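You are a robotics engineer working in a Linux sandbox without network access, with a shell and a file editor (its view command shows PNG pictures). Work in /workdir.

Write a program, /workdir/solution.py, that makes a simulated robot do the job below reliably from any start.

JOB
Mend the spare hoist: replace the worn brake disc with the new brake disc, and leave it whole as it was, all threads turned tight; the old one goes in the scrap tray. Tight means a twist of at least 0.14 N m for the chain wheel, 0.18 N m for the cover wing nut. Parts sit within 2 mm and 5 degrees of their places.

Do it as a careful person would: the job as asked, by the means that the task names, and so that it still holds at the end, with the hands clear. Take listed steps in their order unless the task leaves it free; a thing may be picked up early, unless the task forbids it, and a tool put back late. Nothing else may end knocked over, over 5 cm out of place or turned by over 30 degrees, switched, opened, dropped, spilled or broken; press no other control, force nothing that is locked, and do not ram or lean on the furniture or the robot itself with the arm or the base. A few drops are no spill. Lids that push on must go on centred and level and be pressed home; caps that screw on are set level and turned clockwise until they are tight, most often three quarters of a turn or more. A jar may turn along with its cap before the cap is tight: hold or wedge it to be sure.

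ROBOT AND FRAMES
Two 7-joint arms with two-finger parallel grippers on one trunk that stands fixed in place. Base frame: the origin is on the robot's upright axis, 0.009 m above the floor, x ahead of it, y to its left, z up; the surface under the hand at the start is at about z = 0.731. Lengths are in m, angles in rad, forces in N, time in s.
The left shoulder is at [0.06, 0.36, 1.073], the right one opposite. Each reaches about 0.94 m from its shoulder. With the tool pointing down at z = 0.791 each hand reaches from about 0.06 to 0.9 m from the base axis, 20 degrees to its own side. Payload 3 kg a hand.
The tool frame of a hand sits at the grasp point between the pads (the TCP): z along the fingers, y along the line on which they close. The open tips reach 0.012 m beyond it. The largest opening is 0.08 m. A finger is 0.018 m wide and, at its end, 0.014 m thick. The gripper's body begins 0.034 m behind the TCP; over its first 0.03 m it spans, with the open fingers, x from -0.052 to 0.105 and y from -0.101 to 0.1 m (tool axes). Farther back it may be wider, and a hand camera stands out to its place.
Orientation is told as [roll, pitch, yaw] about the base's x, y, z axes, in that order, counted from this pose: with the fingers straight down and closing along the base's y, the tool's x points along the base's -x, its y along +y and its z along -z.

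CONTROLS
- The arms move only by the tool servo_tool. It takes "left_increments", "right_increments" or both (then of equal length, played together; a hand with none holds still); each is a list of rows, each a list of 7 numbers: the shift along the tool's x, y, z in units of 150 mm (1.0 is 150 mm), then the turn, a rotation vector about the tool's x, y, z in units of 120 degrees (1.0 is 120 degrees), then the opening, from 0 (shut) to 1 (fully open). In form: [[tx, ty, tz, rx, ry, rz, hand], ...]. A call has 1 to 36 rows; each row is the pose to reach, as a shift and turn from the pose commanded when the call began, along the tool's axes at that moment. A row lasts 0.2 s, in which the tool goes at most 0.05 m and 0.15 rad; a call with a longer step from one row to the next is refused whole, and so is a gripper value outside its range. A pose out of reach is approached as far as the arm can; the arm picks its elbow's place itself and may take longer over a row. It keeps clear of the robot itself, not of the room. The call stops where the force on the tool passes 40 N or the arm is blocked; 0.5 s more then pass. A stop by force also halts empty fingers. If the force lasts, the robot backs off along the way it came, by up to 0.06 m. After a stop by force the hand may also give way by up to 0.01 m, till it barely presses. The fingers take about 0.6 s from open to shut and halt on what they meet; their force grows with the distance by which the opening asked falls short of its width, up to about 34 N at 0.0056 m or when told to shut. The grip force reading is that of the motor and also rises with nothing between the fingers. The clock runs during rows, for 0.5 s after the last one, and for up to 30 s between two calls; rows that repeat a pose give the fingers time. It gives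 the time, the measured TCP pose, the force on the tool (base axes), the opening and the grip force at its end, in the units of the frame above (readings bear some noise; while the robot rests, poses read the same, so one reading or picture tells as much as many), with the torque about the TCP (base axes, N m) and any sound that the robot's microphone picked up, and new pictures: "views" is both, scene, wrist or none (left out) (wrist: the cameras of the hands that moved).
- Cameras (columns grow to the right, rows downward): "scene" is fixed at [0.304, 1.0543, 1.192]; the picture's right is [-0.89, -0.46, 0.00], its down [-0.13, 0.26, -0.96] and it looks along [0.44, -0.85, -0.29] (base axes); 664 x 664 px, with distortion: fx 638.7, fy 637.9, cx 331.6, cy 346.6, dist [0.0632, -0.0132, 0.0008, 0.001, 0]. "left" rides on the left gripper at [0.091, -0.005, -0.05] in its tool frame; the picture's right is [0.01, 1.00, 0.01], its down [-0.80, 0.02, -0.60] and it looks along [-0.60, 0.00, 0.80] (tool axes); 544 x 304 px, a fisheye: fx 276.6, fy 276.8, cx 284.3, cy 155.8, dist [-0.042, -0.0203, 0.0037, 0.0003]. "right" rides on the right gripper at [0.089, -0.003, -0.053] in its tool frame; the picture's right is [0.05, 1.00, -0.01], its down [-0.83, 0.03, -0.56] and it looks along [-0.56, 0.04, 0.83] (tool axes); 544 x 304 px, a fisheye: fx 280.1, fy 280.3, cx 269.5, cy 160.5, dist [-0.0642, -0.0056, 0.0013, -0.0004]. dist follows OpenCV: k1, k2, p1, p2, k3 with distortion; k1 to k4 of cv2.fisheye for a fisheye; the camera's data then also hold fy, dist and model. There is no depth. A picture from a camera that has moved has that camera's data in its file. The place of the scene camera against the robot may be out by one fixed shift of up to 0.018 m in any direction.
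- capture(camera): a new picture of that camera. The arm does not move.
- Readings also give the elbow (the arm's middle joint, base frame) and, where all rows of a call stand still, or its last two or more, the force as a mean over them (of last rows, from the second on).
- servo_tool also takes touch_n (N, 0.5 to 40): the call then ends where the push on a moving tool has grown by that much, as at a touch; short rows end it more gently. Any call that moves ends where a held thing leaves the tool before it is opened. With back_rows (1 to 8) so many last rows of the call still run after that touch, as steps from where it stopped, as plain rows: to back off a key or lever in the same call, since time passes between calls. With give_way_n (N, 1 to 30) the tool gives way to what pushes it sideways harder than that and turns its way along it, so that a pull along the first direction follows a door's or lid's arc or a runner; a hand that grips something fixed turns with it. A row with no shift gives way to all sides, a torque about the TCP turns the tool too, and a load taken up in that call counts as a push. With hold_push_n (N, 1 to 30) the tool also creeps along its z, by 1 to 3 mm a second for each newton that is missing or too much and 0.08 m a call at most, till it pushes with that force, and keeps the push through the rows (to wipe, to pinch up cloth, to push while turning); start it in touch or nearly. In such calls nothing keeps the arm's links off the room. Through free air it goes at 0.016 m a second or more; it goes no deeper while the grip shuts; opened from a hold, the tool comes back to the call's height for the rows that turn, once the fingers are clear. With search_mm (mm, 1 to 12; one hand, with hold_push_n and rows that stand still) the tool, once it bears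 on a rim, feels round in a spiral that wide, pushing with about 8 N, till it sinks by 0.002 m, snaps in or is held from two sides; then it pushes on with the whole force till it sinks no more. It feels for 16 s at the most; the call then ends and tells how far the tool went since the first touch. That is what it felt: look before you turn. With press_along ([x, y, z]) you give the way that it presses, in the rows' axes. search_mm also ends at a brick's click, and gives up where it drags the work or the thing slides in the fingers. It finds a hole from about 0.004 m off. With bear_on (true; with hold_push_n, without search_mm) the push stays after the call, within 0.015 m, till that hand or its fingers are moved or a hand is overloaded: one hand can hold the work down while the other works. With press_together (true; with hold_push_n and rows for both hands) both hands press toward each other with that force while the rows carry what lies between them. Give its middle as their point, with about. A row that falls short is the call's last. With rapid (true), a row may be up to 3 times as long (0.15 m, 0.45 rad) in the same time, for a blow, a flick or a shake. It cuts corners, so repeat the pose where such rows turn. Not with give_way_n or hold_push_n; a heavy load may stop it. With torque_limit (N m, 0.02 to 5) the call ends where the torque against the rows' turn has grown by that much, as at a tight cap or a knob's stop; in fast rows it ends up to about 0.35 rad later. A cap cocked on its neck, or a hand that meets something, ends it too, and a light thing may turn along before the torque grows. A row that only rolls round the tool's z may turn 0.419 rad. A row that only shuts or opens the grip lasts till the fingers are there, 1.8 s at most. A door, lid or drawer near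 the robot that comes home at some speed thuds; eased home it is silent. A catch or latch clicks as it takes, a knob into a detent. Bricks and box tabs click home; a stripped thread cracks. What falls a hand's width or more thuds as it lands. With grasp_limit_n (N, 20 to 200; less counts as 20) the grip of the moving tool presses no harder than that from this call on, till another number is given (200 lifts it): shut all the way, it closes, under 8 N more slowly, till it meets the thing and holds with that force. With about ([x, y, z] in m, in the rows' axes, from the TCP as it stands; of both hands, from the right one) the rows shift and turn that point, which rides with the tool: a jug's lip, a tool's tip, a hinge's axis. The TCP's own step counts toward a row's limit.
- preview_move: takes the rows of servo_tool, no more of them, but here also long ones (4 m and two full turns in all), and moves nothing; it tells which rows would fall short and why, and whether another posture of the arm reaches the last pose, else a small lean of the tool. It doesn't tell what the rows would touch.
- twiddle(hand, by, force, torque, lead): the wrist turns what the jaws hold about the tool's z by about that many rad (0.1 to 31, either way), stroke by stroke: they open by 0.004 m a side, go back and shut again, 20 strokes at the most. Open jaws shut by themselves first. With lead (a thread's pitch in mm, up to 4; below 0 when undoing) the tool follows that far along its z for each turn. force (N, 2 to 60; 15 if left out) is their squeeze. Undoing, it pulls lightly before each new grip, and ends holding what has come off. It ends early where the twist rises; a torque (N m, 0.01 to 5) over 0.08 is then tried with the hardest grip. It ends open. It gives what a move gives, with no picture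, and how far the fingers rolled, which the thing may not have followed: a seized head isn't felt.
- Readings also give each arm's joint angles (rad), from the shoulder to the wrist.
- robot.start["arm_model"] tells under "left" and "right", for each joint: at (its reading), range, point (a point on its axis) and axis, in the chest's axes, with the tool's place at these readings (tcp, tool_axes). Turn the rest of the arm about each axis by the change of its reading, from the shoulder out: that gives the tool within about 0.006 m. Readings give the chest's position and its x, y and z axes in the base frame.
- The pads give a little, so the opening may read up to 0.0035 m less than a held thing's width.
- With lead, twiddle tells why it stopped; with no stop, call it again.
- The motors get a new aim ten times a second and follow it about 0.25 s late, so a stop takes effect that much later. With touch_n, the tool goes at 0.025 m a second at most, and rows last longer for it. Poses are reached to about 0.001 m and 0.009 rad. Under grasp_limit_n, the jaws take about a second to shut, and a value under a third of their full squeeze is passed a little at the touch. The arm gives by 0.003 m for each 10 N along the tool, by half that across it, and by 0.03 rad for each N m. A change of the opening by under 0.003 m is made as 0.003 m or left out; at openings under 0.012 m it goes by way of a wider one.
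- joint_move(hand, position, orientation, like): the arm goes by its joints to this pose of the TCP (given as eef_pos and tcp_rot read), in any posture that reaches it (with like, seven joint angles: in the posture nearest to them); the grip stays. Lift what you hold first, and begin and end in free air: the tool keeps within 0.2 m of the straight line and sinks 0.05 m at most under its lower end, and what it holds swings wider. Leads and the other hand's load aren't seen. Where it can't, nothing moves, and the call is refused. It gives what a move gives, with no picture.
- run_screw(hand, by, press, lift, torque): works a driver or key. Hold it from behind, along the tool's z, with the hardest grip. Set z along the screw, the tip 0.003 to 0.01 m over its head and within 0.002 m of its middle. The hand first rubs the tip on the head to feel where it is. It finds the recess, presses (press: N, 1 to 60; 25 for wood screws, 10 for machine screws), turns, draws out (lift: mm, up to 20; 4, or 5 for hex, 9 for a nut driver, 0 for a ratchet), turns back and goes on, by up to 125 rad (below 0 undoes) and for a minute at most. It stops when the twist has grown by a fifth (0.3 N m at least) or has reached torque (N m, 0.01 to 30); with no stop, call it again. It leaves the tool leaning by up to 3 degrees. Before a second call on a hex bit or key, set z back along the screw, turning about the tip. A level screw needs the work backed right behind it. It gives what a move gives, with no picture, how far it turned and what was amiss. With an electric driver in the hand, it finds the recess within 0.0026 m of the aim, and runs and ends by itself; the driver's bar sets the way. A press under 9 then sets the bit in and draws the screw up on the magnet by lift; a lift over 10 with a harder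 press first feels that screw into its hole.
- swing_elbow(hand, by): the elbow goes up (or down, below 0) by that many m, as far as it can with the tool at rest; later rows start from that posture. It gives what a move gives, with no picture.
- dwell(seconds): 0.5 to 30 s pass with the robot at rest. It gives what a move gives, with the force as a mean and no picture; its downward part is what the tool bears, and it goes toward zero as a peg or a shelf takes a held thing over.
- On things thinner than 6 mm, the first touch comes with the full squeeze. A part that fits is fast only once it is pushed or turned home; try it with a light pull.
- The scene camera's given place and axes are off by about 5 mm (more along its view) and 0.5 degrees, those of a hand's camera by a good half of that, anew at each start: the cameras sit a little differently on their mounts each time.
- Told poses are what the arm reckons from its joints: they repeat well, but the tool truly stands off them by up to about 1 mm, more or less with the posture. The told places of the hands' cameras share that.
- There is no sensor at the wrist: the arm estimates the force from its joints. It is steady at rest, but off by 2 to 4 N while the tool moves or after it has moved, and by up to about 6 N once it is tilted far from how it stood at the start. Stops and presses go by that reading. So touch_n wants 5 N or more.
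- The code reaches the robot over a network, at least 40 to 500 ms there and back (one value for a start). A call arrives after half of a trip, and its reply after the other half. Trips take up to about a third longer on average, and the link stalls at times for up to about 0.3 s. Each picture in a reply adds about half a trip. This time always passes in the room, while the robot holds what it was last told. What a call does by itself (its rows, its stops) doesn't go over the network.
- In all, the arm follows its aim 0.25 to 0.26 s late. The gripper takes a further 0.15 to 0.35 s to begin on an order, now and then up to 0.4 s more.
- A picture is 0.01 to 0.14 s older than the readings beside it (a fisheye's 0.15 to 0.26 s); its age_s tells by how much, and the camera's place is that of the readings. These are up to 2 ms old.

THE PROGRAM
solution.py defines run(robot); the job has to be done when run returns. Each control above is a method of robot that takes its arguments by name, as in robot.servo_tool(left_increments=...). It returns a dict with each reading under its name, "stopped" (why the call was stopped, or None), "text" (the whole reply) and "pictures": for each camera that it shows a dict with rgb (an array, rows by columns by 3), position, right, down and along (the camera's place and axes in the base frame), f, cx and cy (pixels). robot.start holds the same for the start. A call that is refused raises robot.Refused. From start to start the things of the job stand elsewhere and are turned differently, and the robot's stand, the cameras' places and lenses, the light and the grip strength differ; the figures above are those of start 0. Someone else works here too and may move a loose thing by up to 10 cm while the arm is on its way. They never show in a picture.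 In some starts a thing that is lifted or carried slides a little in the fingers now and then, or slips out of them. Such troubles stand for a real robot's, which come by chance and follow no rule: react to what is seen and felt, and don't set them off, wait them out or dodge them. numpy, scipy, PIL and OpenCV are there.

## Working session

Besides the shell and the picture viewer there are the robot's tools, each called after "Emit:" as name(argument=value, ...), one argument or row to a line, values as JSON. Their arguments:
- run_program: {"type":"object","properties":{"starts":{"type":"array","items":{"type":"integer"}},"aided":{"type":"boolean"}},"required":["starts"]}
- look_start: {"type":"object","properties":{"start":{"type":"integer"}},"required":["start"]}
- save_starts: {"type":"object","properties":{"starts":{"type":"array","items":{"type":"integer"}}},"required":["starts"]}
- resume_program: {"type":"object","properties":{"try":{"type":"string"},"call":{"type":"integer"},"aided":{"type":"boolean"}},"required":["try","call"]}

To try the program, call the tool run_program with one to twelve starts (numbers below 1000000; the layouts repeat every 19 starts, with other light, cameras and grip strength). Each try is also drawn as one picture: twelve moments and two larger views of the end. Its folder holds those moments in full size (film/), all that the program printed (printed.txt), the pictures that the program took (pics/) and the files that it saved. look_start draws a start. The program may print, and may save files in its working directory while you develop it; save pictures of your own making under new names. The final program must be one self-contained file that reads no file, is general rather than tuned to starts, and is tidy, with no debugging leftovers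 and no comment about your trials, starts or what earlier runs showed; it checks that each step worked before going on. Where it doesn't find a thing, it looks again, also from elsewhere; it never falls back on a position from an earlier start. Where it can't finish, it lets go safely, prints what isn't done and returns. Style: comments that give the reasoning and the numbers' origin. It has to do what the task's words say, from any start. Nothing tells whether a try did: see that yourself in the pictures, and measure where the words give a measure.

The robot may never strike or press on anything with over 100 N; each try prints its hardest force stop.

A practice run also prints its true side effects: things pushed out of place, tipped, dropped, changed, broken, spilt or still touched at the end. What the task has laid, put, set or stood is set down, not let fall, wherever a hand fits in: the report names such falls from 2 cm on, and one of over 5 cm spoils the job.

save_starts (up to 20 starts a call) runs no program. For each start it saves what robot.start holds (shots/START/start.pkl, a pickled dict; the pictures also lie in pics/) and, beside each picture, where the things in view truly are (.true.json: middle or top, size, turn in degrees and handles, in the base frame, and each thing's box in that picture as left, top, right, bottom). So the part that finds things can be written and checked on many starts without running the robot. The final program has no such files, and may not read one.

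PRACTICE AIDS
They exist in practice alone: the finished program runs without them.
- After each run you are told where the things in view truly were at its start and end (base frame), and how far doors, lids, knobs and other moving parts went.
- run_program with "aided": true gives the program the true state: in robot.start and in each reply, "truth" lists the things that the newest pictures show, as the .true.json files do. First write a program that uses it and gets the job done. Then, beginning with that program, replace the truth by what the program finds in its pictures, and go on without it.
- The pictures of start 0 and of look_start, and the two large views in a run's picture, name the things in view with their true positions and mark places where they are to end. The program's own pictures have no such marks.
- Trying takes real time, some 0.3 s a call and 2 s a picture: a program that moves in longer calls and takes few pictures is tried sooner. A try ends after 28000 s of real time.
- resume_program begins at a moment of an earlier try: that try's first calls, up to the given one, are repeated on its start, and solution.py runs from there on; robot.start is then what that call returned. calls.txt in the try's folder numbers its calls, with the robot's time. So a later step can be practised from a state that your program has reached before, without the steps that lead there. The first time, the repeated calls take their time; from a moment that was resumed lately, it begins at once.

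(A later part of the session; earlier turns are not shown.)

```bash
cd /workdir && cat src/c_kinds.py src/d_arm.py
```

```text
# --------------------------------------------------------------------------
# The hoist's parts
# --------------------------------------------------------------------------

@dataclass
class Kind:
    """A part's build, in metres at scale 1, as measured on a hoist whose cover is 0.15 m long."""

    name: str
    shape: list  # Prisms, from the middle of its foot.
    height: float
    seat: float  # The foot's height in the whole hoist, counted from the top of the cover's dome.
    width: float  # Between the pads.
    tips: float = 0.0  # How high over the foot the fingertips end.
    play: float = 0.014  # How much wider the fingers open. Any more would rub the dome at the nuts.
    feel: float = 0.0  # The opening at which the fingertips come down on its top.
    lean: float = 0.0  # Of the hand that takes it.
    squeeze: float = 200  # The grip's limit in N; 200 is none.
    period: float = 0.1  # It looks the same after this turn; a small step stands for a round part.
    across: float = 0.0  # The hand's yaw against the part's.
    hue: tuple = ()
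    merit: float = 0.28  # The least that counts as seen; bare table and shadows stay under 0.2.
    room: float = 0.09  # What it needs to itself on the table.
    pitch: float = 0.0
    tight: float = 0.0  # In N m: well over what the job asks, as the measure may be 0.2 too high.
    notch: float = 0.0  # The turn that adds 0.12 N m once it is seated.
    pull: float = 0.0065  # The arm gives 3 mm for 10 N, so aiming this much higher is a pull of 20 N.
    hop: float = 0.004  # How far the open fingers rise to roll back over it.


# Weights on the logarithms of red, green and blue. Their sum is about 2 on things of that colour and 0 on the table.
REDDISH, GREEN, BLUE = (3.6, -3.6, 0), (-6, 12, -6), (-2, 0, 2)

STUD = 0.0635  # From the shaft to either stud.
TABLE = -0.161  # From the top of the dome.
REST = 0.016  # The height of the new disc's wooden rest.
TRAY_RIM, TRAY_FLOOR = 0.028, 0.004

UPRIGHT = Rotation.from_euler("x", 90, degrees=True).as_matrix()
WING = np.array([(6, 1), (13, 6), (17.2, 13), (16.5, 17), (13, 18.8), (10, 17), (6, 9)]) / 1000

# A nut is held by its hub, with the wings standing out between the fingers.
NUT = Kind("wing nut",
           [Prism(circle(0.008), 0, 0.01), Prism(circle(0.004), 0.0099, 0.01),
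            Prism(WING, -0.0018, 0.0018, UPRIGHT), Prism(WING * [-1, 1], -0.0018, 0.0018, UPRIGHT)],
           height=0.0188, seat=-0.0272, width=0.0154, tips=0.003, feel=0.016, period=np.pi, merit=0.2,
           pitch=0.00125, tight=0.55, notch=0.12, pull=0.0035, hop=0.02)
# The dome's wall is thin enough for a pad to dig in, so it is held gently and where its top backs it.
COVER = Kind("cover",
             [Prism(np.vstack([circle(0.0525), circle(0.0115, STUD), circle(0.0115, -STUD)]), 0.0147, 0.0167),
              Prism(circle(0.0522), 0, 0.0157), Prism(circle(0.025), 0.0157, 0.0435)],
             height=0.0435, seat=-0.0435, width=0.049, tips=0.031, squeeze=20, period=np.pi, across=np.pi / 2,
             hue=REDDISH, room=0.14)
CAP = Kind("shaft cap", [Prism(circle(0.0115), 0, 0.0145)],
           height=0.0145, seat=-0.0195, width=0.022, tips=0.002, hue=BLUE)
WHEEL = Kind("chain wheel",
             [Prism(circle(0.046), 0.0195, 0.0225), Prism(circle(0.046), 0.004, 0.007),
              Prism(circle(0.0187), 0.022, 0.0343), Prism(circle(0.007), 0.0342, 0.0343)],
             height=0.0343, seat=-0.054, width=0.036, tips=0.025, feel=0.022, room=0.11,
             pitch=0.006, tight=0.35, notch=0.04)
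# The shaft stands higher over the disc than the fingers are long, so discs are
# taken with the hand leaning; then the lower corners of the pads do the pinching.
WORN_DISC = Kind("worn disc", [Prism(circle(0.027), 0, 0.006), Prism(circle(0.0128), 0.0059, 0.006)],
                 height=0.006, seat=-0.06, width=0.0527, play=0.007, feel=0.037, lean=np.radians(33), room=0.12)
NEW_DISC = replace(WORN_DISC, name="new disc", hue=GREEN)
PINCH = np.array([-0.009, 0.0, 0.0128])  # Midway between those corners, in the tool's axes.


# --------------------------------------------------------------------------
# The arms
# --------------------------------------------------------------------------

DOWN = np.diag([-1.0, 1.0, -1.0])  # The tool's axes with the fingers straight down.
WIDE_OPEN = 0.08
ROW_UNITS = np.r_[[0.15] * 3, [np.radians(120)] * 3, WIDE_OPEN]
TIP = 0.0128  # How far the shut fingertips reach beyond the TCP.
WRIST = 0.2  # How far the wrist lies behind the TCP.
REACH = 0.78  # How far from its shoulder, seen from above, the wrist gets with ease.


def attitude(yaw, lean):
    """The tool's axes, turned by `yaw` and leaning so that the camera's side rises."""
    return about_z(yaw) @ DOWN @ Rotation.from_euler("y", lean).as_matrix()


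def to_wrist(yaw, lean):
    return -WRIST * attitude(yaw, lean)[:, 2]


class Arm:
    """One arm. A pose is [x, y, z, yaw, lean, opening], with the yaw not wrapped.

    Rows count from the commanded pose, which the robot does not tell, and the
    measured one is up to 0.5 mm off it by friction. So the commanded pose is
    kept here by reckoning (`aim`) and only drawn toward the readings.
    """

    def __init__(self, robot, side):
        self.robot, self.side = robot, side
        self.sign = 1 if side == "left" else -1
        self.shoulder = np.array([0.06, 0.36 * self.sign])
        self.middle_yaw = -1.2 * self.sign  # Over the hoist, the last joint is then in the middle of its range.
        self.read(robot.start)
        closing, fingers = self.axes[:, 1], self.axes[:, 2]
        yaw = nearest(np.arctan2(-closing[0], closing[1]), self.middle_yaw)
        self.aim = np.r_[self.position, yaw, np.arctan2(self.axes[2, 0], -fingers[2]), min(self.width, WIDE_OPEN)]
        self.aim_axes = self.axes
        self.plan = []
        self.mount = np.zeros(6)  # How its camera sits off the told pose.
        self.dome = None  # The top of the hoist by its own reckoning, which is a millimetre off the other's.

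    def read(self, reply):
        self.reply = reply
        self.position, turn, self.force, self.torque, self.width = (
            np.array(reply[f"{self.side}_{name}"])
            for name in ("eef_pos", "tcp_rot", "force", "ft_torque", "grip_width"))
        self.axes = Rotation.from_euler("xyz", turn).as_matrix() @ DOWN

    @property
    def yaw(self):
        return nearest(np.arctan2(-self.axes[0, 1], self.axes[1, 1]), self.aim[3])

    def bearing(self, at):
        return np.arctan2(*(at[:2] - self.shoulder)[::-1])

    def within_reach(self, at, yaw, lean):
        """This place of the TCP, drawn toward the shoulder if need be."""
        out = (at + to_wrist(yaw, lean))[:2] - self.shoulder
        return at - np.r_[out, 0] * max(0, 1 - REACH / np.linalg.norm(out))

    def then(self, at=None, z=None, yaw=None, lean=None, opening=None, step=0.04, turn=0.14, rest=0):
        """Add a leg to the plan, in rows of at most `step` and `turn`, and `rest` still rows.

        It is the wrist that goes straight, so all of a leg is within reach if its ends are.
        """
        start = self.plan[-1] if self.plan else self.aim
        goal = start.copy()
        if at is not None:
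            goal[:len(at)] = at
        for index, value in enumerate((z, yaw, lean, opening), 2):
            if value is not None:
                goal[index] = value
        change = goal - start
        swing = WRIST * abs(change[3]) * max(start[4], goal[4])
        rows = int(np.ceil(max((np.linalg.norm(change[:3]) + swing) / step, np.hypot(*change[3:5]) / turn, 1)))
        for share in np.minimum(np.arange(1, rows + rest + 1) / rows, 1):
            pose = np.r_[start[:5] + share * change[:5], goal[5]]
            pose[:3] += (1 - share) * to_wrist(*start[3:5]) + share * to_wrist(*goal[3:5]) - to_wrist(*pose[3:5])
            self.plan.append(pose)
        return self

    def play(self, **options):
        """Carry out the plan; False if it was stopped."""
        plan, self.plan = np.array(self.plan), []
        while len(plan):
            poses, plan = plan[:36], plan[36:]
            try:
                self.read(self.robot.servo_tool(**{f"{self.side}_increments": self.rows(poses)}, **options))
            except self.robot.Refused as refusal:
                raise Trouble(f"a move was refused: {refusal}") from refusal
            if self.reply["stopped"]:
                self.take_stop(poses)
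                return False
            self.aim, self.aim_axes = poses[-1].copy(), attitude(*poses[-1, 3:5])
        return True

    def rows(self, poses):
        rows, turn = [], np.zeros(3)
        for pose in poses:
            last, turn = turn, Rotation.from_matrix(self.aim_axes.T @ attitude(*pose[3:5])).as_rotvec()
            if turn @ last < -1:  # Past half a turn the rotation vector flips; carry it on instead.
                turn *= 1 - 2 * np.pi / np.linalg.norm(turn)
            shift = self.aim_axes.T @ (pose - self.aim)[:3]
            rows.append((np.r_[shift, turn, pose[5]] / ROW_UNITS).tolist())
        return rows

    def take_stop(self, poses):
        """After a stop the robot aims at where the tool got to: on the rows' line after a touch, else as measured."""
        moving = np.ptp(np.vstack([self.aim, poses])[:, :4], axis=0) > 1e-5
        misses = [np.linalg.norm(pose[:3] - self.position) + 0.1 * np.linalg.norm(attitude(*pose[3:5]) - self.axes)
                  for pose in poses]
        self.aim = poses[np.argmin(misses)].copy()
        self.aim[:4] = np.where(moving, np.r_[self.position, self.yaw], self.aim[:4])
        self.aim_axes = attitude(*self.aim[3:5])
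        if "row's line" not in self.reply["stopped"]:
            self.trim(1.0)
        if "left the tool" in self.reply["stopped"]:
            raise Trouble(f"it slipped out of the {self.side} hand")

    def trim(self, share):
        """Draw the reckoned aim toward the measured pose."""
        self.aim[:3] += share * (self.position - self.aim[:3])
        miss = Rotation.from_matrix(self.aim_axes.T @ self.axes).as_rotvec()
        self.aim_axes = self.aim_axes @ Rotation.from_rotvec(share * miss).as_matrix()

    def go(self, **options):
        """Carry out a plan that ends in free air, and see to it that the tool gets there."""
        goal = self.plan[-1]
        for _ in range(4):
            if not self.then(goal, rest=1).play(**options):
                raise Trouble(f"the {self.side} hand met something on its way")
            arrived = (np.linalg.norm(self.position - goal[:3]) < 0.0015
                       and np.abs(self.axes - attitude(*goal[3:5])).max() < 0.02)
            self.trim(0.4 if arrived else 0.9)
            if arrived:
                return
        raise Trouble(f"the {self.side} hand cannot reach {goal[:3].round(3)}")

    def creep(self):
        """Like `go`, but slowly, and stopped by a light touch."""
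        self.go(touch_n=12)

    def touch(self, lowest):
        """Feel downward; the TCP's height at the touch.

        The force estimate is noisy, so a stop only counts once it repeats.
        """
        last = np.inf
        while not self.then(z=lowest - 0.004, step=0.0012).play(touch_n=5.5):  # The arm gives 4 mm for that force.
            if last - self.position[2] < 0.0007:
                return self.position[2]
            last = self.position[2]
        raise Trouble(f"the {self.side} hand felt nothing beneath it")

    def open_to(self, opening):
        """Set the fingers and wait for them: the gripper may begin most of a second late."""
        for _ in range(3):
            self.then(opening=opening).play()
            if abs(self.width - opening) < 0.003:
                break
        return self

    def twist(self):
        """The mean reading of the twist against a clockwise turn; it jitters while the fingers hold something fast."""
        return np.mean([self.robot.dwell(seconds=0.5)[f"{self.side}_ft_torque"][2] for _ in range(4)])

    def unwind(self):
        """Bring the three joints that twist the arm back to zero, with the tool where it is, pointing straight down."""
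        like = np.array(self.reply[f"{self.side}_joint angles"]) * [0, 0, 0, 1, 0, 1, 0]
        try:
            self.read(self.robot.joint_move(hand=self.side, position=self.aim[:3].tolist(), orientation=[0, 0, 0],
                                            like=like.tolist()))
        except self.robot.Refused as refusal:
            print(f"The {self.side} arm keeps its posture: {refusal}")
        self.trim(1.0)

    def look(self):
        self.then(rest=3).play()  # The picture is up to 0.26 s older than the pose that comes with it.
        return View(self.robot.capture(camera=self.side)["pictures"][self.side], self.mount)
```

```bash
cd /workdir && cat src/e_bench.py
```

```text
# --------------------------------------------------------------------------
# The bench: moving about and finding things
# --------------------------------------------------------------------------

# Points on the hand, in the tool's axes: its wide body, the plug on one side, the camera on the other.
HAND = np.array([(x, y, z) for x in (-0.03, 0.03) for y in np.linspace(-0.1, 0.1, 11) for z in (-0.034, -0.1)]
                + [(x, y, -0.05) for x in (-0.052, 0.105) for y in (-0.025, 0.025)])
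# The hoist from above as circles (x along the studs, y, radius): its body, its two posts, its hook.
FOOTPRINT = np.array([(0, 0, 0.06), (STUD, 0, 0.015), (-STUD, 0, 0.015), (0, 0.095, 0.03)])
# Poses over the dome (x, y, z, yaw, lean; mirrored for the right arm). Seeing the cover
# from all round tells an error in the camera's mount apart from the cover's own place.
SURVEY = [(-0.02, 0, 0.13, 0, 0), (0, 0, 0.07, 1.3, 0), (0, 0.06, 0.06, 0, 0), (0, -0.06, 0.06, 0, 0),
          (0, 0, 0.07, -1.57, 0), (0, 0, 0.05, -3.14, 0.2), (-0.04, 0, 0.06, -3.14, 0.57)]
VANTAGES = np.array([(0, 0, 0), (-0.2, 0, 0), (0, 0.25, 0), (0, -0.25, 0)])  # Where to look for what is missing.


class Part:
    """One part: its kind, the arm that handles it, its seat, and where its foot is now."""

    def __init__(self, kind, arm, scale, yaw=0.0, aside=np.zeros(3)):
        self.kind, self.arm, self.scale = kind, arm, scale
        self.seat = arm.dome + scale * (aside + kind.seat * UP)
        self.place, self.yaw = self.seat.copy(), yaw
        self.width = kind.width * scale
        self.opening = self.width + kind.play
        self.spot = None  # Where it waits on the table.
        self.entry = 0.0  # How far above its seat its thread lets go.
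        self.hold = None  # While it is held: the hand's yaw against its own.
        self.in_doubt = False  # Whether something went wrong since it was last seen.

    @property
    def on_axis(self):
        return apart(self.place, self.seat) < 0.004

    @property
    def axis(self):
        """The places where it may be on its shaft or stud."""
        return self.seat + np.outer(np.arange(0, 0.02, 0.001), UP)

    def tcp(self, foot, yaw, lean):
        """Where the TCP is when it holds the part with its foot at `foot`."""
        if self.kind.lean:
            return foot - attitude(yaw, lean) @ PINCH
        return foot + (self.kind.tips * self.scale + TIP) * UP


class Bench:
    """The arms, and what is known of the things before them."""

    def __init__(self, robot):
        self.arms = Arm(robot, "left"), Arm(robot, "right")
        self.busy = set(self.arms)
        self.table = 0.731  # As told, until the hoist is found.
        self.travel_height = 1.05
        self.scale, self.stud_yaw = 1.0, 0.0
        self.dome = self.tray = None
        self.parts = []

    # ---- Moving about

    def nearer_arm(self, place):
        return min(self.arms, key=lambda arm: apart(place, arm.shoulder))

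    def retire(self, arm):
        """Take an arm back to its own side."""
        arm.then(z=max(arm.aim[2], self.travel_height)).then([0.38, 0.48 * arm.sign, 1.1], yaw=0, lean=0).go()
        self.busy.discard(arm)

    def travel(self, arm, at, yaw, lean=0.0, opening=None):
        """Go up, across above the hoist, and gently down to `at`; or straight there if it is hardly aside."""
        for other in self.busy - {arm}:
            self.retire(other)
        self.busy.add(arm)
        if apart(arm.aim, at) + 0.1 * np.abs(arm.aim[3:5] - [yaw, lean]).sum() > 0.015:
            arm.then(z=max(arm.aim[2], self.travel_height))
            arm.then(at, z=max(at[2], self.travel_height), yaw=yaw, lean=lean, opening=opening).go()
        arm.then(at, yaw=yaw, lean=lean, opening=opening).creep()

    def limber_up(self, arm):
        """Give an arm a fresh posture.

        As it works, its first and third joints wind up against each other. At
        this place the upper arm stands upright, so they unwind with the tool at rest.
        """
        self.travel(arm, np.r_[arm.shoulder + [0.555, 0], 1.1], 0)
        arm.unwind()

    def clear_yaw(self, arm, at, lean, wish, period):
        """The yaw, whole periods from `wish` and near it, that keeps the hand off the hoist and within reach."""
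        def cost(yaw):
            points = (at - arm.dome + HAND @ attitude(yaw, lean).T) @ about_z(self.stud_yaw) / self.scale
            gap = np.maximum((apart(points[:, None], FOOTPRINT) - FOOTPRINT[:, 2]).min(1), points[:, 2] + 0.015).min()
            short = apart(at, arm.within_reach(at, yaw, lean))
            return 200 * (max(0.015 - gap, 0) + short) + abs(nearest(yaw, wish) - wish)

        # The last joint turns 2.86 rad either way from 45 degrees inward of the arm's own direction.
        middle = arm.bearing(at) - arm.sign * np.pi / 4
        yaws = wish + period * np.arange(-64, 65)
        return min(yaws[abs(yaws - middle) < 2.86], key=cost)

    @staticmethod
    def leaning_yaw(arm, place):
        """A leaning hand leans toward the robot, but 30 degrees off: in line with the forearm the wrist would lock."""
        return arm.bearing(place) - arm.sign * np.radians(150)

    def grip_yaw(self, part):
        """The hand's yaw for taking a part."""
        arm, kind = part.arm, part.kind
        if not kind.lean:
            wish = nearest(part.yaw + kind.across, arm.middle_yaw, kind.period)
        elif part.on_axis:  # The hand has room only between the studs.
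            wish = nearest(self.stud_yaw + np.pi / 2, -np.pi * arm.sign, np.pi)
        else:
            wish = self.leaning_yaw(arm, part.place)
        if part.on_axis:
            return wish
        return self.clear_yaw(arm, part.tcp(part.place, wish, kind.lean), kind.lean, wish, kind.period)

    def allot_spots(self, parts, taken):
        """Give each part a place on the bare table between the hoist and the robot, well apart from all else."""
        for part in parts:
            offsets = np.mgrid[-0.29:-0.185:0.01, -0.3:0.305:0.01].reshape(2, -1).T
            spots = self.dome[:2] + offsets
            crowding = np.maximum(apart(spots, part.arm.shoulder) + 0.1 - REACH, 0)  # It may get moved by 0.1 m.
            for place, room in taken:
                crowding += np.maximum(max(part.kind.room, room) - apart(spots, place), 0)
            part.spot = np.r_[spots[np.argmin(20 * crowding + np.linalg.norm(offsets, axis=1))], self.table]
            taken = taken + [(part.spot, part.kind.room)]

    # ---- Finding things

    def overview(self):
        """Find the hoist, the tray and the new disc roughly, from high up; the disc's place."""
        for x, y in (0.58, 0.2), (0.5, 0.3), (0.62, 0.14):
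            views = []
            for arm in sorted(self.arms, key=lambda arm: abs(arm.aim[1])):
                arm.then([x, y * arm.sign, 1.12], yaw=0, lean=0.22, opening=0).go()  # Shut fingers hide least.
                views.append(arm.look())
            foot = self.table - TABLE + COVER.seat
            places = [grid_about([0.68, 0, foot + rise], 0.3, 0.003) for rise in np.arange(-0.02, 0.035, 0.01)]
            merit, place, yaw = match(views, COVER, 1.0, places)
            if merit < 0.15:
                continue
            self.dome, self.stud_yaw = place + COVER.height * UP, nearest(yaw, -np.pi / 2, np.pi)
            self.table = self.dome[2] + TABLE
            places = [grid_about([0.68, 0, self.table + REST + rise], 0.5, 0.003) for rise in (-0.01, 0.01)]
            merit, disc, _ = max((match([view], NEW_DISC, 1.0, places) for view in views), key=MERIT)
            trays = [(apart(tray, view.eye), tray) for view in views for tray in self.trays_in(view, self.dome, 0.55)]
            if trays and merit > NEW_DISC.merit:
                self.tray = min(trays, key=lambda found: found[0])[1]
                return disc
        raise Trouble("the hoist, the new disc or the scrap tray is not to be seen")

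    def view_hoist(self, arm):
        views = []
        for x, y, z, yaw, lean in SURVEY:
            at = arm.within_reach(self.dome + [x, y, z], yaw * arm.sign, lean)
            self.travel(arm, at, yaw * arm.sign, lean, WIDE_OPEN)
            views.append(arm.look())
        return views

    def measure_hoist(self, arm, views):
        """Find the cover in one arm's views, and with it that arm's camera mount; the cover's yaw and scale."""
        def best_state(scale, mount, places, yaws):
            merit, place, yaw = match([view.remount(mount) for view in views], COVER, scale, places, yaws)
            return np.r_[merit, place, yaw, scale, mount]

        def refine(state):
            for _ in range(3):
                state[2] = self.dome[2] + state[4] * COVER.seat
                state = fit(views, COVER, state, [0.01, 0.01, 0.0005, 0.1, 0.04] + [0.003] * 3 + [0.006] * 3)
            return best_state(state[4], state[5:], state[:3], [state[3]])

        shifts = np.linspace(-0.008, 0.008, 5)  # A camera sits about 3 mm off its told place, at worst thrice that.
        guesses = [best_state(scale, np.r_[right, down, np.zeros(4)],
                              grid_about(self.dome + scale * COVER.seat * UP, 0.02, 0.002), [self.stud_yaw])
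                   for scale, right, down in product((0.92, 0.96, 1.0, 1.04, 1.08), shifts, shifts)]
        likeliest = sorted(guesses, key=MERIT)[-3:]
        merit, x, y, _, yaw, scale, *mount = max((refine(guess[1:]) for guess in likeliest), key=MERIT)
        if merit < 0.25:
            raise Trouble("the hoist's cover is not to be made out")
        arm.dome, arm.mount = np.r_[x, y, self.dome[2]], np.array(mount)
        return yaw, scale

    def find_nut(self, side, views):
        """The wing nut on one stud, with the way its wings point and how far it sits short of tight."""
        stud = side * STUD * about_z(self.stud_yaw)[:, 0]
        nut = Part(NUT, self.nearer_arm(self.dome + stud), self.scale, aside=stud)
        merit, place, yaw = match(views[nut.arm], NUT, self.scale, [nut.seat + 0.001 * k * UP for k in range(5)])
        if merit < 0.12:
            raise Trouble("a wing nut is not to be seen on its stud")
        state = fit(views[nut.arm], NUT, np.r_[place, yaw, self.scale], [0.001, 0.001, 0.002, 0.2, 0])
        nut.seat[:2], nut.place, nut.yaw = state[:2], state[:3], state[3]
        return nut

    def survey(self):
        """Find everything and list the parts in the order in which they come off, then the new disc."""
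        disc = self.overview()
        self.travel_height = self.dome[2] + 0.06
        main = self.nearer_arm(self.dome)
        views = {arm: self.view_hoist(arm) for arm in sorted(self.arms, key=lambda arm: arm is main)}
        self.travel(main, self.dome + (TIP + 0.03) * UP, main.middle_yaw, opening=0)
        self.dome[2] = main.touch(self.dome[2] + TIP - 0.02) - TIP
        self.stud_yaw, self.scale = np.mean([self.measure_hoist(arm, views[arm]) for arm in self.arms], 0)
        self.dome, self.travel_height = main.dome, self.dome[2] + 0.06
        self.table = self.dome[2] + TABLE * self.scale
        nuts = [self.find_nut(side, views) for side in (-1, 1)]
        cover, cap, wheel = (Part(kind, main, self.scale, self.stud_yaw) for kind in (COVER, CAP, WHEEL))
        worn = Part(WORN_DISC, self.nearer_arm(self.tray), self.scale)
        new = Part(NEW_DISC, self.nearer_arm(disc), self.scale)
        new.place = np.r_[disc[:2], self.table + REST]
        self.parts = [*nuts, cover, cap, wheel, worn, new]
        self.allot_spots([wheel, cap, *nuts, cover, new, worn], [(new.place, 0.17), (self.tray, 0.17)])

    def trays_in(self, view, about, span):
        """The middles of the red rectangles of a tray's size (0.13 by 0.105 m) in a view."""
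        step = 0.002
        grid = grid_about(np.r_[about[:2], self.table + TRAY_RIM], span, step)
        red = view.tinted(grid, REDDISH)
        # The hoist and its cover are much the same colour.
        for top in [self.dome] + [part.place + COVER.height * UP for part in self.parts if part.kind is COVER]:
            red &= ~Prism(circle(0.085, sides=12), TABLE, 0).hides(grid - top, view.eye - top)
        trays = []
        for outline in cv2.findContours(red.astype(np.uint8), cv2.RETR_EXTERNAL, cv2.CHAIN_APPROX_SIMPLE)[0]:
            middle, sides, _ = cv2.minAreaRect(outline)
            if (np.abs(step * np.sort(sides) - [0.105, 0.13]).max() < 0.025
                    and cv2.contourArea(outline) > 0.75 * np.prod(sides)):
                trays.append(np.r_[grid[0, 0, :2] + step * np.array(middle), self.table + TRAY_FLOOR])
        return trays

    def locate_tray(self, arm):
        """See where the tray is now. The camera looks straight down, and ahead of what the hand holds."""
        yaw, lean = self.leaning_yaw(arm, self.tray), WORN_DISC.lean
        for shift in [VANTAGES[0], *VANTAGES / 2]:
            at = np.r_[self.tray[:2], self.travel_height] + about_z(yaw) @ [0.07, 0, 0] + shift
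            self.travel(arm, arm.within_reach(at, yaw, lean), yaw, lean)
            view = arm.look()
            for tray in self.trays_in(view, self.tray, 0.25):
                moved, self.tray = apart(tray, self.tray), tray
                if moved < 0.025:
                    return view
        raise Trouble("the scrap tray is not to be seen")

    def look_closely(self, part):
        """Look at a part from the posture in which it will be taken; whether it is about where it was thought."""
        arm, kind = part.arm, part.kind
        for _ in range(3):
            yaw = self.grip_yaw(part)
            at = part.tcp(part.place, yaw, kind.lean) + 0.06 * UP
            self.travel(arm, arm.within_reach(at, yaw, kind.lean), yaw, kind.lean, WIDE_OPEN)
            views = [arm.look()]
            places, slack = (part.axis, 0.002 * UP) if part.on_axis else (grid_about(part.place, 0.025, 0.001), 0.002 * (1 - UP))
            merit, place, yaw = match(views, kind, self.scale, places)
            if merit < kind.merit:
                return False
            state = fit(views, kind, np.r_[place, yaw, self.scale], [*slack, 0.1, 0])
            moved = apart(state, part.place)
            part.place, part.yaw = state[:3], nearest(state[3], part.yaw, kind.period)
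            if moved < 0.01:
                return True
        return False

    def resting_places(self, part, about):
        """Where a lost part may have come to rest, short of where another of its kind is."""
        levels = [0, TRAY_FLOOR, REST] if part.kind.lean else [0]
        places = [grid_about(np.r_[about[:2], self.table + level], 0.16, 0.002).reshape(-1, 3) for level in levels]
        places = np.vstack([*places, part.axis])
        for other in self.parts:
            if other is not part and other.kind.shape is part.kind.shape:
                places = places[apart(places, other.place) > 0.012]
        return places

    def locate(self, part):
        """Find a part: where it was left, or else by looking round from above."""
        arm, last = part.arm, part.place
        for shift in VANTAGES:
            if self.look_closely(part):
                part.in_doubt = False
                return
            about, views = last + shift, []
            for aside in (-0.06, 0.06):  # The hand stays this side of the hoist, as the tall leaflet stands behind it.
                at = np.r_[min(about[0], self.dome[0]) - 0.03, about[1] + aside, self.travel_height + 0.02]
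                self.travel(arm, arm.within_reach(at, 0, 0.25), 0, 0.25, WIDE_OPEN)
                views.append(arm.look())
            _, part.place, yaw = match(views, part.kind, self.scale, self.resting_places(part, about))
            part.yaw = nearest(yaw, part.yaw, part.kind.period)
        part.place = last
        raise Trouble("it is not to be seen")
```

```bash
cd /workdir && cat src/f_job.py
```

```text
# --------------------------------------------------------------------------
# The job
# --------------------------------------------------------------------------

LONGEST_THREAD = 0.024
SEATED = 0.002
TRIES = 6


class Job(Bench):
    # ---- Taking and leaving parts

    @staticmethod
    def shut(part):
        arm = part.arm
        arm.then(opening=0).play(grasp_limit_n=part.kind.squeeze)
        if abs(arm.width - part.width) > 0.0025:
            raise Trouble("the fingers did not close on it squarely")
        if part.hold is None:
            part.hold = arm.aim[3] - part.yaw

    @staticmethod
    def let_go(part):
        arm = part.arm
        if part.hold is not None:
            part.yaw, part.hold = arm.aim[3] - part.hold, None
        return arm.open_to(part.opening)

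    def feel_top(self, part, foot, yaw):
        """Come down on a part with the fingertips; how much higher it stands than with its foot at `foot`."""
        arm, kind = part.arm, part.kind
        top = part.tcp(foot + (kind.height - kind.tips) * self.scale * UP, yaw, kind.lean)
        self.travel(arm, top + 0.012 * UP, yaw, kind.lean, kind.feel * self.scale)
        return arm.touch(top[2] - 0.005) - top[2]

    @staticmethod
    def comes_up(part):
        """Pull lightly at the held part; if it stays where it is, ease off again."""
        arm, height, before = part.arm, part.arm.aim[2], part.arm.position[2]
        arm.then(z=height + part.kind.pull, rest=2).play()
        if arm.position[2] - before > 0.002:
            return True
        arm.then(z=height, rest=1)
        return False

    def take_up(self, part):
        """Take a part from wherever it is and lift it above the hoist."""
        arm, kind = part.arm, part.kind
        if part.in_doubt or kind.lean:
            self.limber_up(arm)
        if part.in_doubt or not part.on_axis:
            self.locate(part)
        yaw = self.grip_yaw(part)
        at = part.tcp(part.place, yaw, kind.lean)
        if kind.lean:  # A disc is so thin that the fingers go by its felt top, right down to what it lies on.
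            at[2] += max(self.feel_top(part, part.place, yaw), -0.001) + 0.0003
            arm.then(z=arm.aim[2] + 0.003).open_to(part.opening).then(at, step=0.0012, rest=2).play()
        else:
            self.travel(arm, at + 0.03 * UP, yaw, opening=part.opening)
            arm.then(at).creep()
        self.shut(part)
        if kind.pitch and part.on_axis:
            self.unscrew(part)
        arm.then(z=min(arm.aim[2] + 0.05, self.travel_height), step=0.005).then(z=self.travel_height).go()
        self.shut(part)

    def set_down(self, part, place, lean):
        """Lower the held part until it stands at `place`, and leave it there."""
        arm = part.arm
        wish = self.leaning_yaw(arm, place) if lean else arm.aim[3]
        yaw = self.clear_yaw(arm, part.tcp(place, wish, lean), lean, wish, 0.1)
        at = part.tcp(place, yaw, lean)
        self.travel(arm, at + 0.025 * UP, yaw, lean)
        arm.touch(at[2] - 0.008)
        part.place = place
        self.let_go(part).then(z=arm.aim[2] + 0.05, step=0.015).go()

    def put_aside(self, part):
        self.take_up(part)
        self.set_down(part, part.spot, 0)
        self.locate(part)

    def scrap(self, disc):
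        self.take_up(disc)
        self.locate_tray(disc.arm)
        self.set_down(disc, self.tray, np.radians(22))  # Leaning more, the hand would bear on the tray's rim.
        view = self.locate_tray(disc.arm)
        if match([view], disc.kind, self.scale, grid_about(self.tray, 0.035, 0.001))[0] < disc.kind.merit:
            raise Trouble("it is not to be seen in the tray")

    # ---- Threads

    def grip_anew(self, part, yaw):
        """Let go, roll the hand to `yaw` above the part, and take it again."""
        at = part.tcp(np.r_[part.seat[:2], max(part.place[2], part.seat[2])], yaw, 0)
        arm = self.let_go(part).then(at + part.kind.hop * UP, rest=1)
        arm.then(yaw=yaw, turn=0.4, rest=1).then(at, step=0.012).go()
        self.shut(part)

    @staticmethod
    def turn_to(part, yaw, turn=0.4, **options):
        """Turn a part on its thread, following its rise or fall; False if the turn was stopped."""
        arm, first = part.arm, part.arm.aim[3]
        lead = part.kind.pitch / (2 * np.pi) * UP
        foot = np.maximum(part.place + lead * (yaw - first), part.seat)
        done = arm.then(z=part.tcp(foot, yaw, 0)[2], yaw=yaw, turn=turn, rest=1).play(**options)
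        part.place = part.place + lead * (arm.aim[3] - first)
        return done

    def unscrew(self, part):
        """Undo the held part by half turns until it lifts, noting how long its thread is."""
        arm = part.arm
        while part.place[2] - part.seat[2] < LONGEST_THREAD:
            self.turn_to(part, arm.middle_yaw + np.pi / 2)
            if self.comes_up(part):
                part.entry = part.entry or part.place[2] - part.seat[2]
                return
            self.grip_anew(part, arm.aim[3] - np.pi)
        raise Trouble("it does not come off")

    def start_thread(self, part):
        """Set the held part on its thread and give it half a turn under a light push."""
        arm = part.arm
        self.slip_on(part, arm.middle_yaw + np.pi / 2)
        # If the part sits off the TCP, half a turn carries the TCP to the other side of the axis.
        opposite, height = 2 * part.seat - arm.position, arm.position[2] - part.kind.pitch / 2
        arm.then(z=arm.aim[2] - 0.002).then(opposite, z=height - 0.002, yaw=arm.middle_yaw - np.pi / 2)
        arm.then(z=height, rest=1).play()
        part.place = part.place - part.kind.pitch / 2 * UP
        if self.comes_up(part):
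            raise Trouble("its thread did not catch")

    def twists_tight(self, part):
        """Turn on a little and let go; whether that was against enough twist. If not, take hold again.

        Each move leaves another bias of up to 0.3 N m in the reading, so the
        twist is taken as the reading's drop when only the fingers open.
        """
        arm = part.arm
        self.turn_to(part, arm.aim[3] - 1.5 * part.kind.notch, 0.02)
        if arm.twist() - self.let_go(part).twist() >= part.kind.tight:
            return True
        self.shut(part)
        return False

    def screw_on(self, part):
        arm, kind = part.arm, part.kind
        self.take_up(part)
        self.start_thread(part)
        last = arm.middle_yaw - np.pi / 2
        while part.place[2] > part.seat[2] - 0.005:
            if arm.aim[3] < last + 0.3:
                self.grip_anew(part, arm.aim[3] + np.pi)
            # The last turn is slow: a hand that is stopped at speed overshoots, slips, and drags the part back.
            far = part.place[2] > part.seat[2] + kind.pitch + 0.001
            turn, limit = (0.4, 0.5) if far else (kind.notch, kind.tight - 0.05)
            if not self.turn_to(part, last, turn, torque_limit=limit) and self.twists_tight(part):
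                return self.check_seat(part, nearest(part.yaw + np.pi / 2, arm.middle_yaw, np.pi))
        raise Trouble("it does not get tight")

    # ---- Seats

    def slip_on(self, part, yaw):
        """Lower the held part over its shaft or studs, feeling round for the hole if it stops short."""
        arm, lean = part.arm, part.kind.lean
        part.place = part.seat + part.entry * UP
        rest = part.tcp(part.place, yaw, lean)
        self.travel(arm, rest + (arm.dome[2] + 0.008 - part.place[2]) * UP, yaw, lean)
        arm.then(rest[:2]).go()
        arm.touch(rest[2] - 0.008)
        for _ in range(2):
            if (arm.position[2] < rest[2] + 0.0015
                    or arm.then(rest=2).play(search_mm=5, hold_push_n=8, press_along=(-arm.aim_axes[2]).tolist())):
                break
        if arm.position[2] > rest[2] + 0.005:
            arm.trim(1.0)
            raise Trouble("it does not go on")

    def check_seat(self, part, yaw):
        """Feel whether a part's top is as low as it should be."""
        part.place = part.seat + self.feel_top(part, part.seat, yaw) * UP
        part.arm.then(z=self.travel_height, step=0.015).go()
        if part.place[2] > part.seat[2] + SEATED:
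            raise Trouble("it is not down on its seat")

    def lay_on(self, part):
        """Put the new disc or the cover on its seat, the cover the same way round as it was."""
        arm = part.arm
        self.take_up(part)
        part.place = part.seat
        yaw = self.grip_yaw(part) if part.kind.lean else nearest(self.stud_yaw + part.hold, arm.middle_yaw)
        self.slip_on(part, yaw)
        self.let_go(part).then(z=arm.aim[2] + 0.025, step=0.01).go()
        self.check_seat(part, yaw)

    def press_on(self, cap):
        """Set the cap on the shaft and press it home with the fingertips; a push fit takes up to 25 N."""
        arm = cap.arm
        self.take_up(cap)
        self.slip_on(cap, arm.middle_yaw)
        self.let_go(cap).then(z=arm.aim[2] + 0.025, step=0.01).go()
        if self.feel_top(cap, cap.seat, arm.middle_yaw) < 0.004:
            for _ in range(8):
                arm.then(z=arm.aim[2] - 0.003, rest=2).play()
                if arm.force[2] > 30 or "snap" in arm.reply["text"]:
                    break
        arm.then(z=arm.position[2] + 0.012).go()
        self.check_seat(cap, arm.middle_yaw)

    # ---- The whole

    def free_hand(self, part):
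        """After trouble: stand a loose part on the table, let go of a fast one, and lift the hand."""
        arm = part.arm
        part.in_doubt = True
        if part.hold is not None and self.comes_up(part):
            if arm.width > 0.003:
                arm.then(z=max(arm.aim[2], self.travel_height), step=0.01).go()
                return self.set_down(part, part.spot, part.kind.lean)
            part.place = np.r_[arm.position[:2], part.place[2] if apart(arm.position, part.place) < 0.02 else self.table]
        self.let_go(part).then(z=max(arm.aim[2], self.travel_height), step=0.015).go()

    def carry_out(self, step, part):
        """Do a step, beginning anew from wherever the part is if it fails."""
        for attempt in range(TRIES):
            try:
                if attempt:
                    self.free_hand(part)
                return step(part)
            except Trouble as trouble:
                print(f"Trouble with the {part.kind.name}: {trouble}.")
        self.free_hand(part)
        raise Trouble(f"{TRIES} tries with the {part.kind.name} failed")

    def steps(self):
        *nuts, cover, cap, wheel, worn, new = self.parts
        return [*((self.put_aside, part) for part in (*nuts, cover, cap, wheel)),
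                (self.scrap, worn), (self.lay_on, new), (self.screw_on, wheel), (self.press_on, cap),
                (self.lay_on, cover), *((self.screw_on, nut) for nut in nuts)]


def run(robot):
    job, steps = Job(robot), []
    try:
        job.survey()
        steps = job.steps()
        while steps:
            job.carry_out(*steps[0])
            del steps[0]
        print("The hoist is mended.")
    except Trouble as trouble:
        undone = [f"{step.__name__.replace('_', ' ')} the {part.kind.name}" for step, part in steps]
        print(f"Stopped: {trouble}. Not done: {', '.join(undone) or 'the whole job'}.")
    for arm in job.arms:
        try:
            job.retire(arm)
        except Trouble as trouble:
            print(f"The {arm.side} hand is not clear: {trouble}.")
```

```bash
cd /workdir && cat dev/t15.py; cat dev/v2.py; cat dev/log2.py; cat dev/res.py; ls runs | tail -40
```

```text
exec(open('/workdir/dev/v2.py').read())
exec(''.join(open('/workdir/src/'+f).read() for f in ('d_arm.py','e_bench.py')))
import types,re
rng=np.random.default_rng(int(sys.argv[1])); amp=float(sys.argv[2])
_m=match; last=[0]
def match(*a):
    r=_m(*a); last.append(r[0]); return r
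for run in sys.argv[3:]:
    run=os.path.basename(run); L=looks(run); log=open(f'/workdir/runs/{run}/log.txt').read()
    T=json.load(open(f'/workdir/shots/{int(run.split("start")[1])%19}/pics/000_scene.true.json')); T=T['things'] if isinstance(T,dict) else T
    c=tru(T,'hoist cover')
    m=re.search(r'match cover 2 \S+ (\[.*\]) (\S+)',log); p=np.array(eval(m[1])); yaw=float(m[2])
    z=float(re.findall(r'survey/touch p=\[.*?, .*?, (.*?)\]',log)[-1])-TIP
    for side in ('left','right'):
        views=[]; d=amp*rng.normal(size=3)*[0.003,0.003,0.005]
        for l in L[2:16]:
            if l['side']==side:
                pic=load(l['file']); pic['position']=pic['position']-np.array([pic[k] for k in ('right','down','along')]).T@d; views.append(View(pic,np.zeros(6)))
        b=Bench.__new__(Bench); b.dome=np.r_[p[:2],z]; b.stud_yaw=nearest(yaw,-np.pi/2,np.pi); arm=types.SimpleNamespace(); t=time.time()
        try:
            y,s=b.measure_hoist(arm,views)
            print(run,side[0],'err',1000*(arm.dome-c[:3])[:2],'yaw %.1f s %.3f'%(np.degrees(y-c[3]),s/(c[4]/0.15)),'mount',1000*arm.mount,np.array(last[-3:]),'%.0fs'%(time.time()-t),flush=True)
        except Trouble as e: print(run,side,'FAIL',np.array(last[-3:]),1000*d)
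import json,glob,sys,time,pickle,os
from PIL import Image
exec(''.join(open('/workdir/src/'+f).read() for f in ('a_head.py','b_vision.py','c_kinds.py')))
np.set_printoptions(precision=2,suppress=True,linewidth=200)
def load(f):
    p=json.load(open(f.replace('.png','.json'))); p['rgb']=np.array(Image.open(f).convert('RGB')); return p
def looks(run):
    L=json.load(open(f'/workdir/runs/{run}/looks.json'))
    fs=[f for f in sorted(glob.glob(f'/workdir/runs/{run}/pics/*.png'),key=lambda f:int(os.path.basename(f).split('_')[0])) if '/000_' not in f][-len(L):]
    for f,l in zip(fs,L): l['file']=f
    return L
def tru(T,name,near=None):
    c=[o for o in T if o['name']==name]
    if not c: return None
    o=c[0] if near is None else min(c,key=lambda o:np.linalg.norm(np.array(o['centre'])[:2]-near[:2]))
    return np.r_[o['centre'][:2],o['foot_top_z'][0],np.radians(o['yaw']),o['size'][0]]
RUNS=['019_start6']+['020_start%d'%k for k in (1,2,3,4,5,9,12,14)]
def overlay(v,items,sc=3,crop=None,gamma=0.7):
    im=(255*(v.picture['rgb']/255.)**gamma).astype(np.uint8)
    im=cv2.resize(im,None,fx=sc,fy=sc,interpolation=cv2.INTER_CUBIC); al=[]
    for shape,pos,R,s in items:
        px=v.edges(shape,pos,R,s)[1]; al.append(px)
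        for q in px: cv2.circle(im,tuple(np.round(((q+0.5)*sc-0.5)*8).astype(int)),8,(0,255,255),-1,cv2.LINE_AA,3)
    if crop:
        c=np.median(np.vstack(al),0)*sc; im=cv2.getRectSubPix(im,crop,(float(c[0]),float(c[1])))
    return im
def grid(ims,cols,name='/workdir/pics/m.png'):
    ims=list(ims)
    while len(ims)%cols: ims.append(ims[0]*0)
    Image.fromarray(np.vstack([np.hstack(ims[i:i+cols]) for i in range(0,len(ims),cols)])).save(name)


import sys as _sys, json as _json, traceback as _tb
_LOG=open('log.txt','w'); _LOOKS=[]
def things(r):
    t=r.get('truth') or []
    return t['things'] if isinstance(t,dict) else t
_SHORT={'hoist cover':'cover','cover wing nut':'nut','shaft cap':'cap','chain wheel':'wheel','worn brake disc':'worn','new brake disc':'new','scrap tray':'tray','disc rest':'rest','ratchet':'ratchet','bronze backing ring':'ring'}
_seen=[]
def _stack(f):
    names=[]
    while f:
        n=f.f_code.co_name
        if n in ('run','carry_out'): break
        if n not in ('play','<lambda>','go','_w','<dictcomp>'): names.append(n)
        f=f.f_back
    return '/'.join(names[::-1][-4:])
_read=Arm.read
def _logged(self,r):
    _read(self,r)
    if not hasattr(self,'aim'): return
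    ex=[l.replace('the left tool went since the first touch','went').replace('the right tool went since the first touch','went') for l in r['text'].split('\n') if l.startswith(('heard','the ')) or 'out of reach' in l]
    now=[(_SHORT[o['name']],*o['centre'][:2],o['foot_top_z'][0],o['yaw'],o['tilt']) for o in things(r) if o['name'] in _SHORT]
    ch=[o for o in now if o not in _seen[-60:]]; _seen.extend(now)
    st=(r['stopped'] or '').split('hand): ')[-1]
    st='TOUCH' if 'changed by as much' in st else 'TORQUE' if 'torque grew' in st else st[:60]
    print('%.0f %s %s p=%s r=%s F=%s Tz=%.2f w=%s/%.0f j=%s %s %s %s'%(r['clock'],self.side[0].upper(),_stack(_sys._getframe(1)),self.position.tolist(),r[self.side+'_tcp_rot'],self.force.tolist(),self.torque[2],self.width,r[self.side+'_finger_force'],np.round(r[self.side+'_joint angles'],1)[[2,4,5,6]].tolist(),st,ex or '',ch or ''),file=_LOG,flush=True)
Arm.read=_logged
def note(*a): print('##',*[np.round(x,4).tolist() if isinstance(x,(np.ndarray,float)) else x for x in a],file=_LOG,flush=True)
def _wrap(owner,name,after):
    f=owner[name] if isinstance(owner,dict) else getattr(owner,name)
    def _w(*a,**k):
        r=f(*a,**k); after(r,*a,**k); return r
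    if isinstance(owner,dict): owner[name]=_w
    else: setattr(owner,name,_w)
def _after_look(v,arm):
    _LOOKS.append(dict(tag=_stack(_sys._getframe(2)),side=arm.side,mount=arm.mount.tolist(),t=arm.reply['clock'])); _json.dump(_LOOKS,open('looks.json','w')); note('look',len(_LOOKS)-1)
_wrap(Arm,'look',_after_look)
_wrap(globals(),'match',lambda r,v,k,*a,**kw: note('match',k.name,len(v),*r))
_wrap(globals(),'fit',lambda r,v,k,*a,**kw: note('fit',k.name,r))
_wrap(Bench,'trays_in',lambda r,*a: note('trays',*r))
_wrap(Job,'feel_top',lambda r,j,p,*a: note('feel',p.kind.name,round(1000*r,1),'entry',p.entry))
_wrap(Bench,'survey',lambda r,j: note('survey',j.scale,j.stud_yaw,j.table,*[a.dome for a in j.arms],*[p.spot[:2] for p in j.parts]))
_wrap(Arm,'twist',lambda r,a: note('twist',float(r)))
_ti=Trouble.__init__
def _tinit(self,*a): _ti(self,*a); note('TROUBLE',_stack(_sys._getframe(1)),*a)
Trouble.__init__=_tinit
#!/usr/bin/env python3
# summary of runs: feels and troubles
import sys,glob,re
for d in sorted(sum([glob.glob('/workdir/runs/%s*'%a) for a in sys.argv[1:]],[])):
    L=open(d+'/log.txt').read().split('\n')
    feel=[l.split(' entry')[0].split()[-1] for l in L if l.startswith('## feel')]
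    tw=[float(l.split()[2]) for l in L if l.startswith('## twist')]; feel+=['| twist']+['%.2f'%(a-b) for a,b in zip(tw[::2],tw[1::2])]
    t=0; out=[]
    for l in L:
        if l and not l.startswith(('##',' ')): t=l.split()[0]
        if 'crack' in l or 'thud' in l: out.append('   %s SOUND %s'%(t,l[l.index('heard'):][:40]))
        if 'TROUBLE' in l: out.append('   %s %s'%(t,l[11:150]))
        if 'passed its limit' in l or 'blocked' in l or 'out of reach' in l: out.append('   %s %s %s'%(t,'REACH' if 'out of reach' in l else 'FORCE',l.split()[2]))
    print(d.split('/')[-1],t,'feel',' '.join(feel)); 
    if out: print('\n'.join(out[:14]))
018_start6
019_start6
020_start1
020_start12
020_start14
020_start2
020_start3
020_start4
020_start5
020_start9
021_start1
022_start1
023_start1
024_start0
024_start14
025_start0
026_start1
026_start2
026_start3
026_start5
027_start1
028_start1
029_start1
029_start10
029_start11
029_start4
029_start6
029_start7
029_start8
029_start9
030_start10
031_start1
032_start0
032_start12
032_start13
032_start14
032_start15
032_start16
032_start17
032_start18
```

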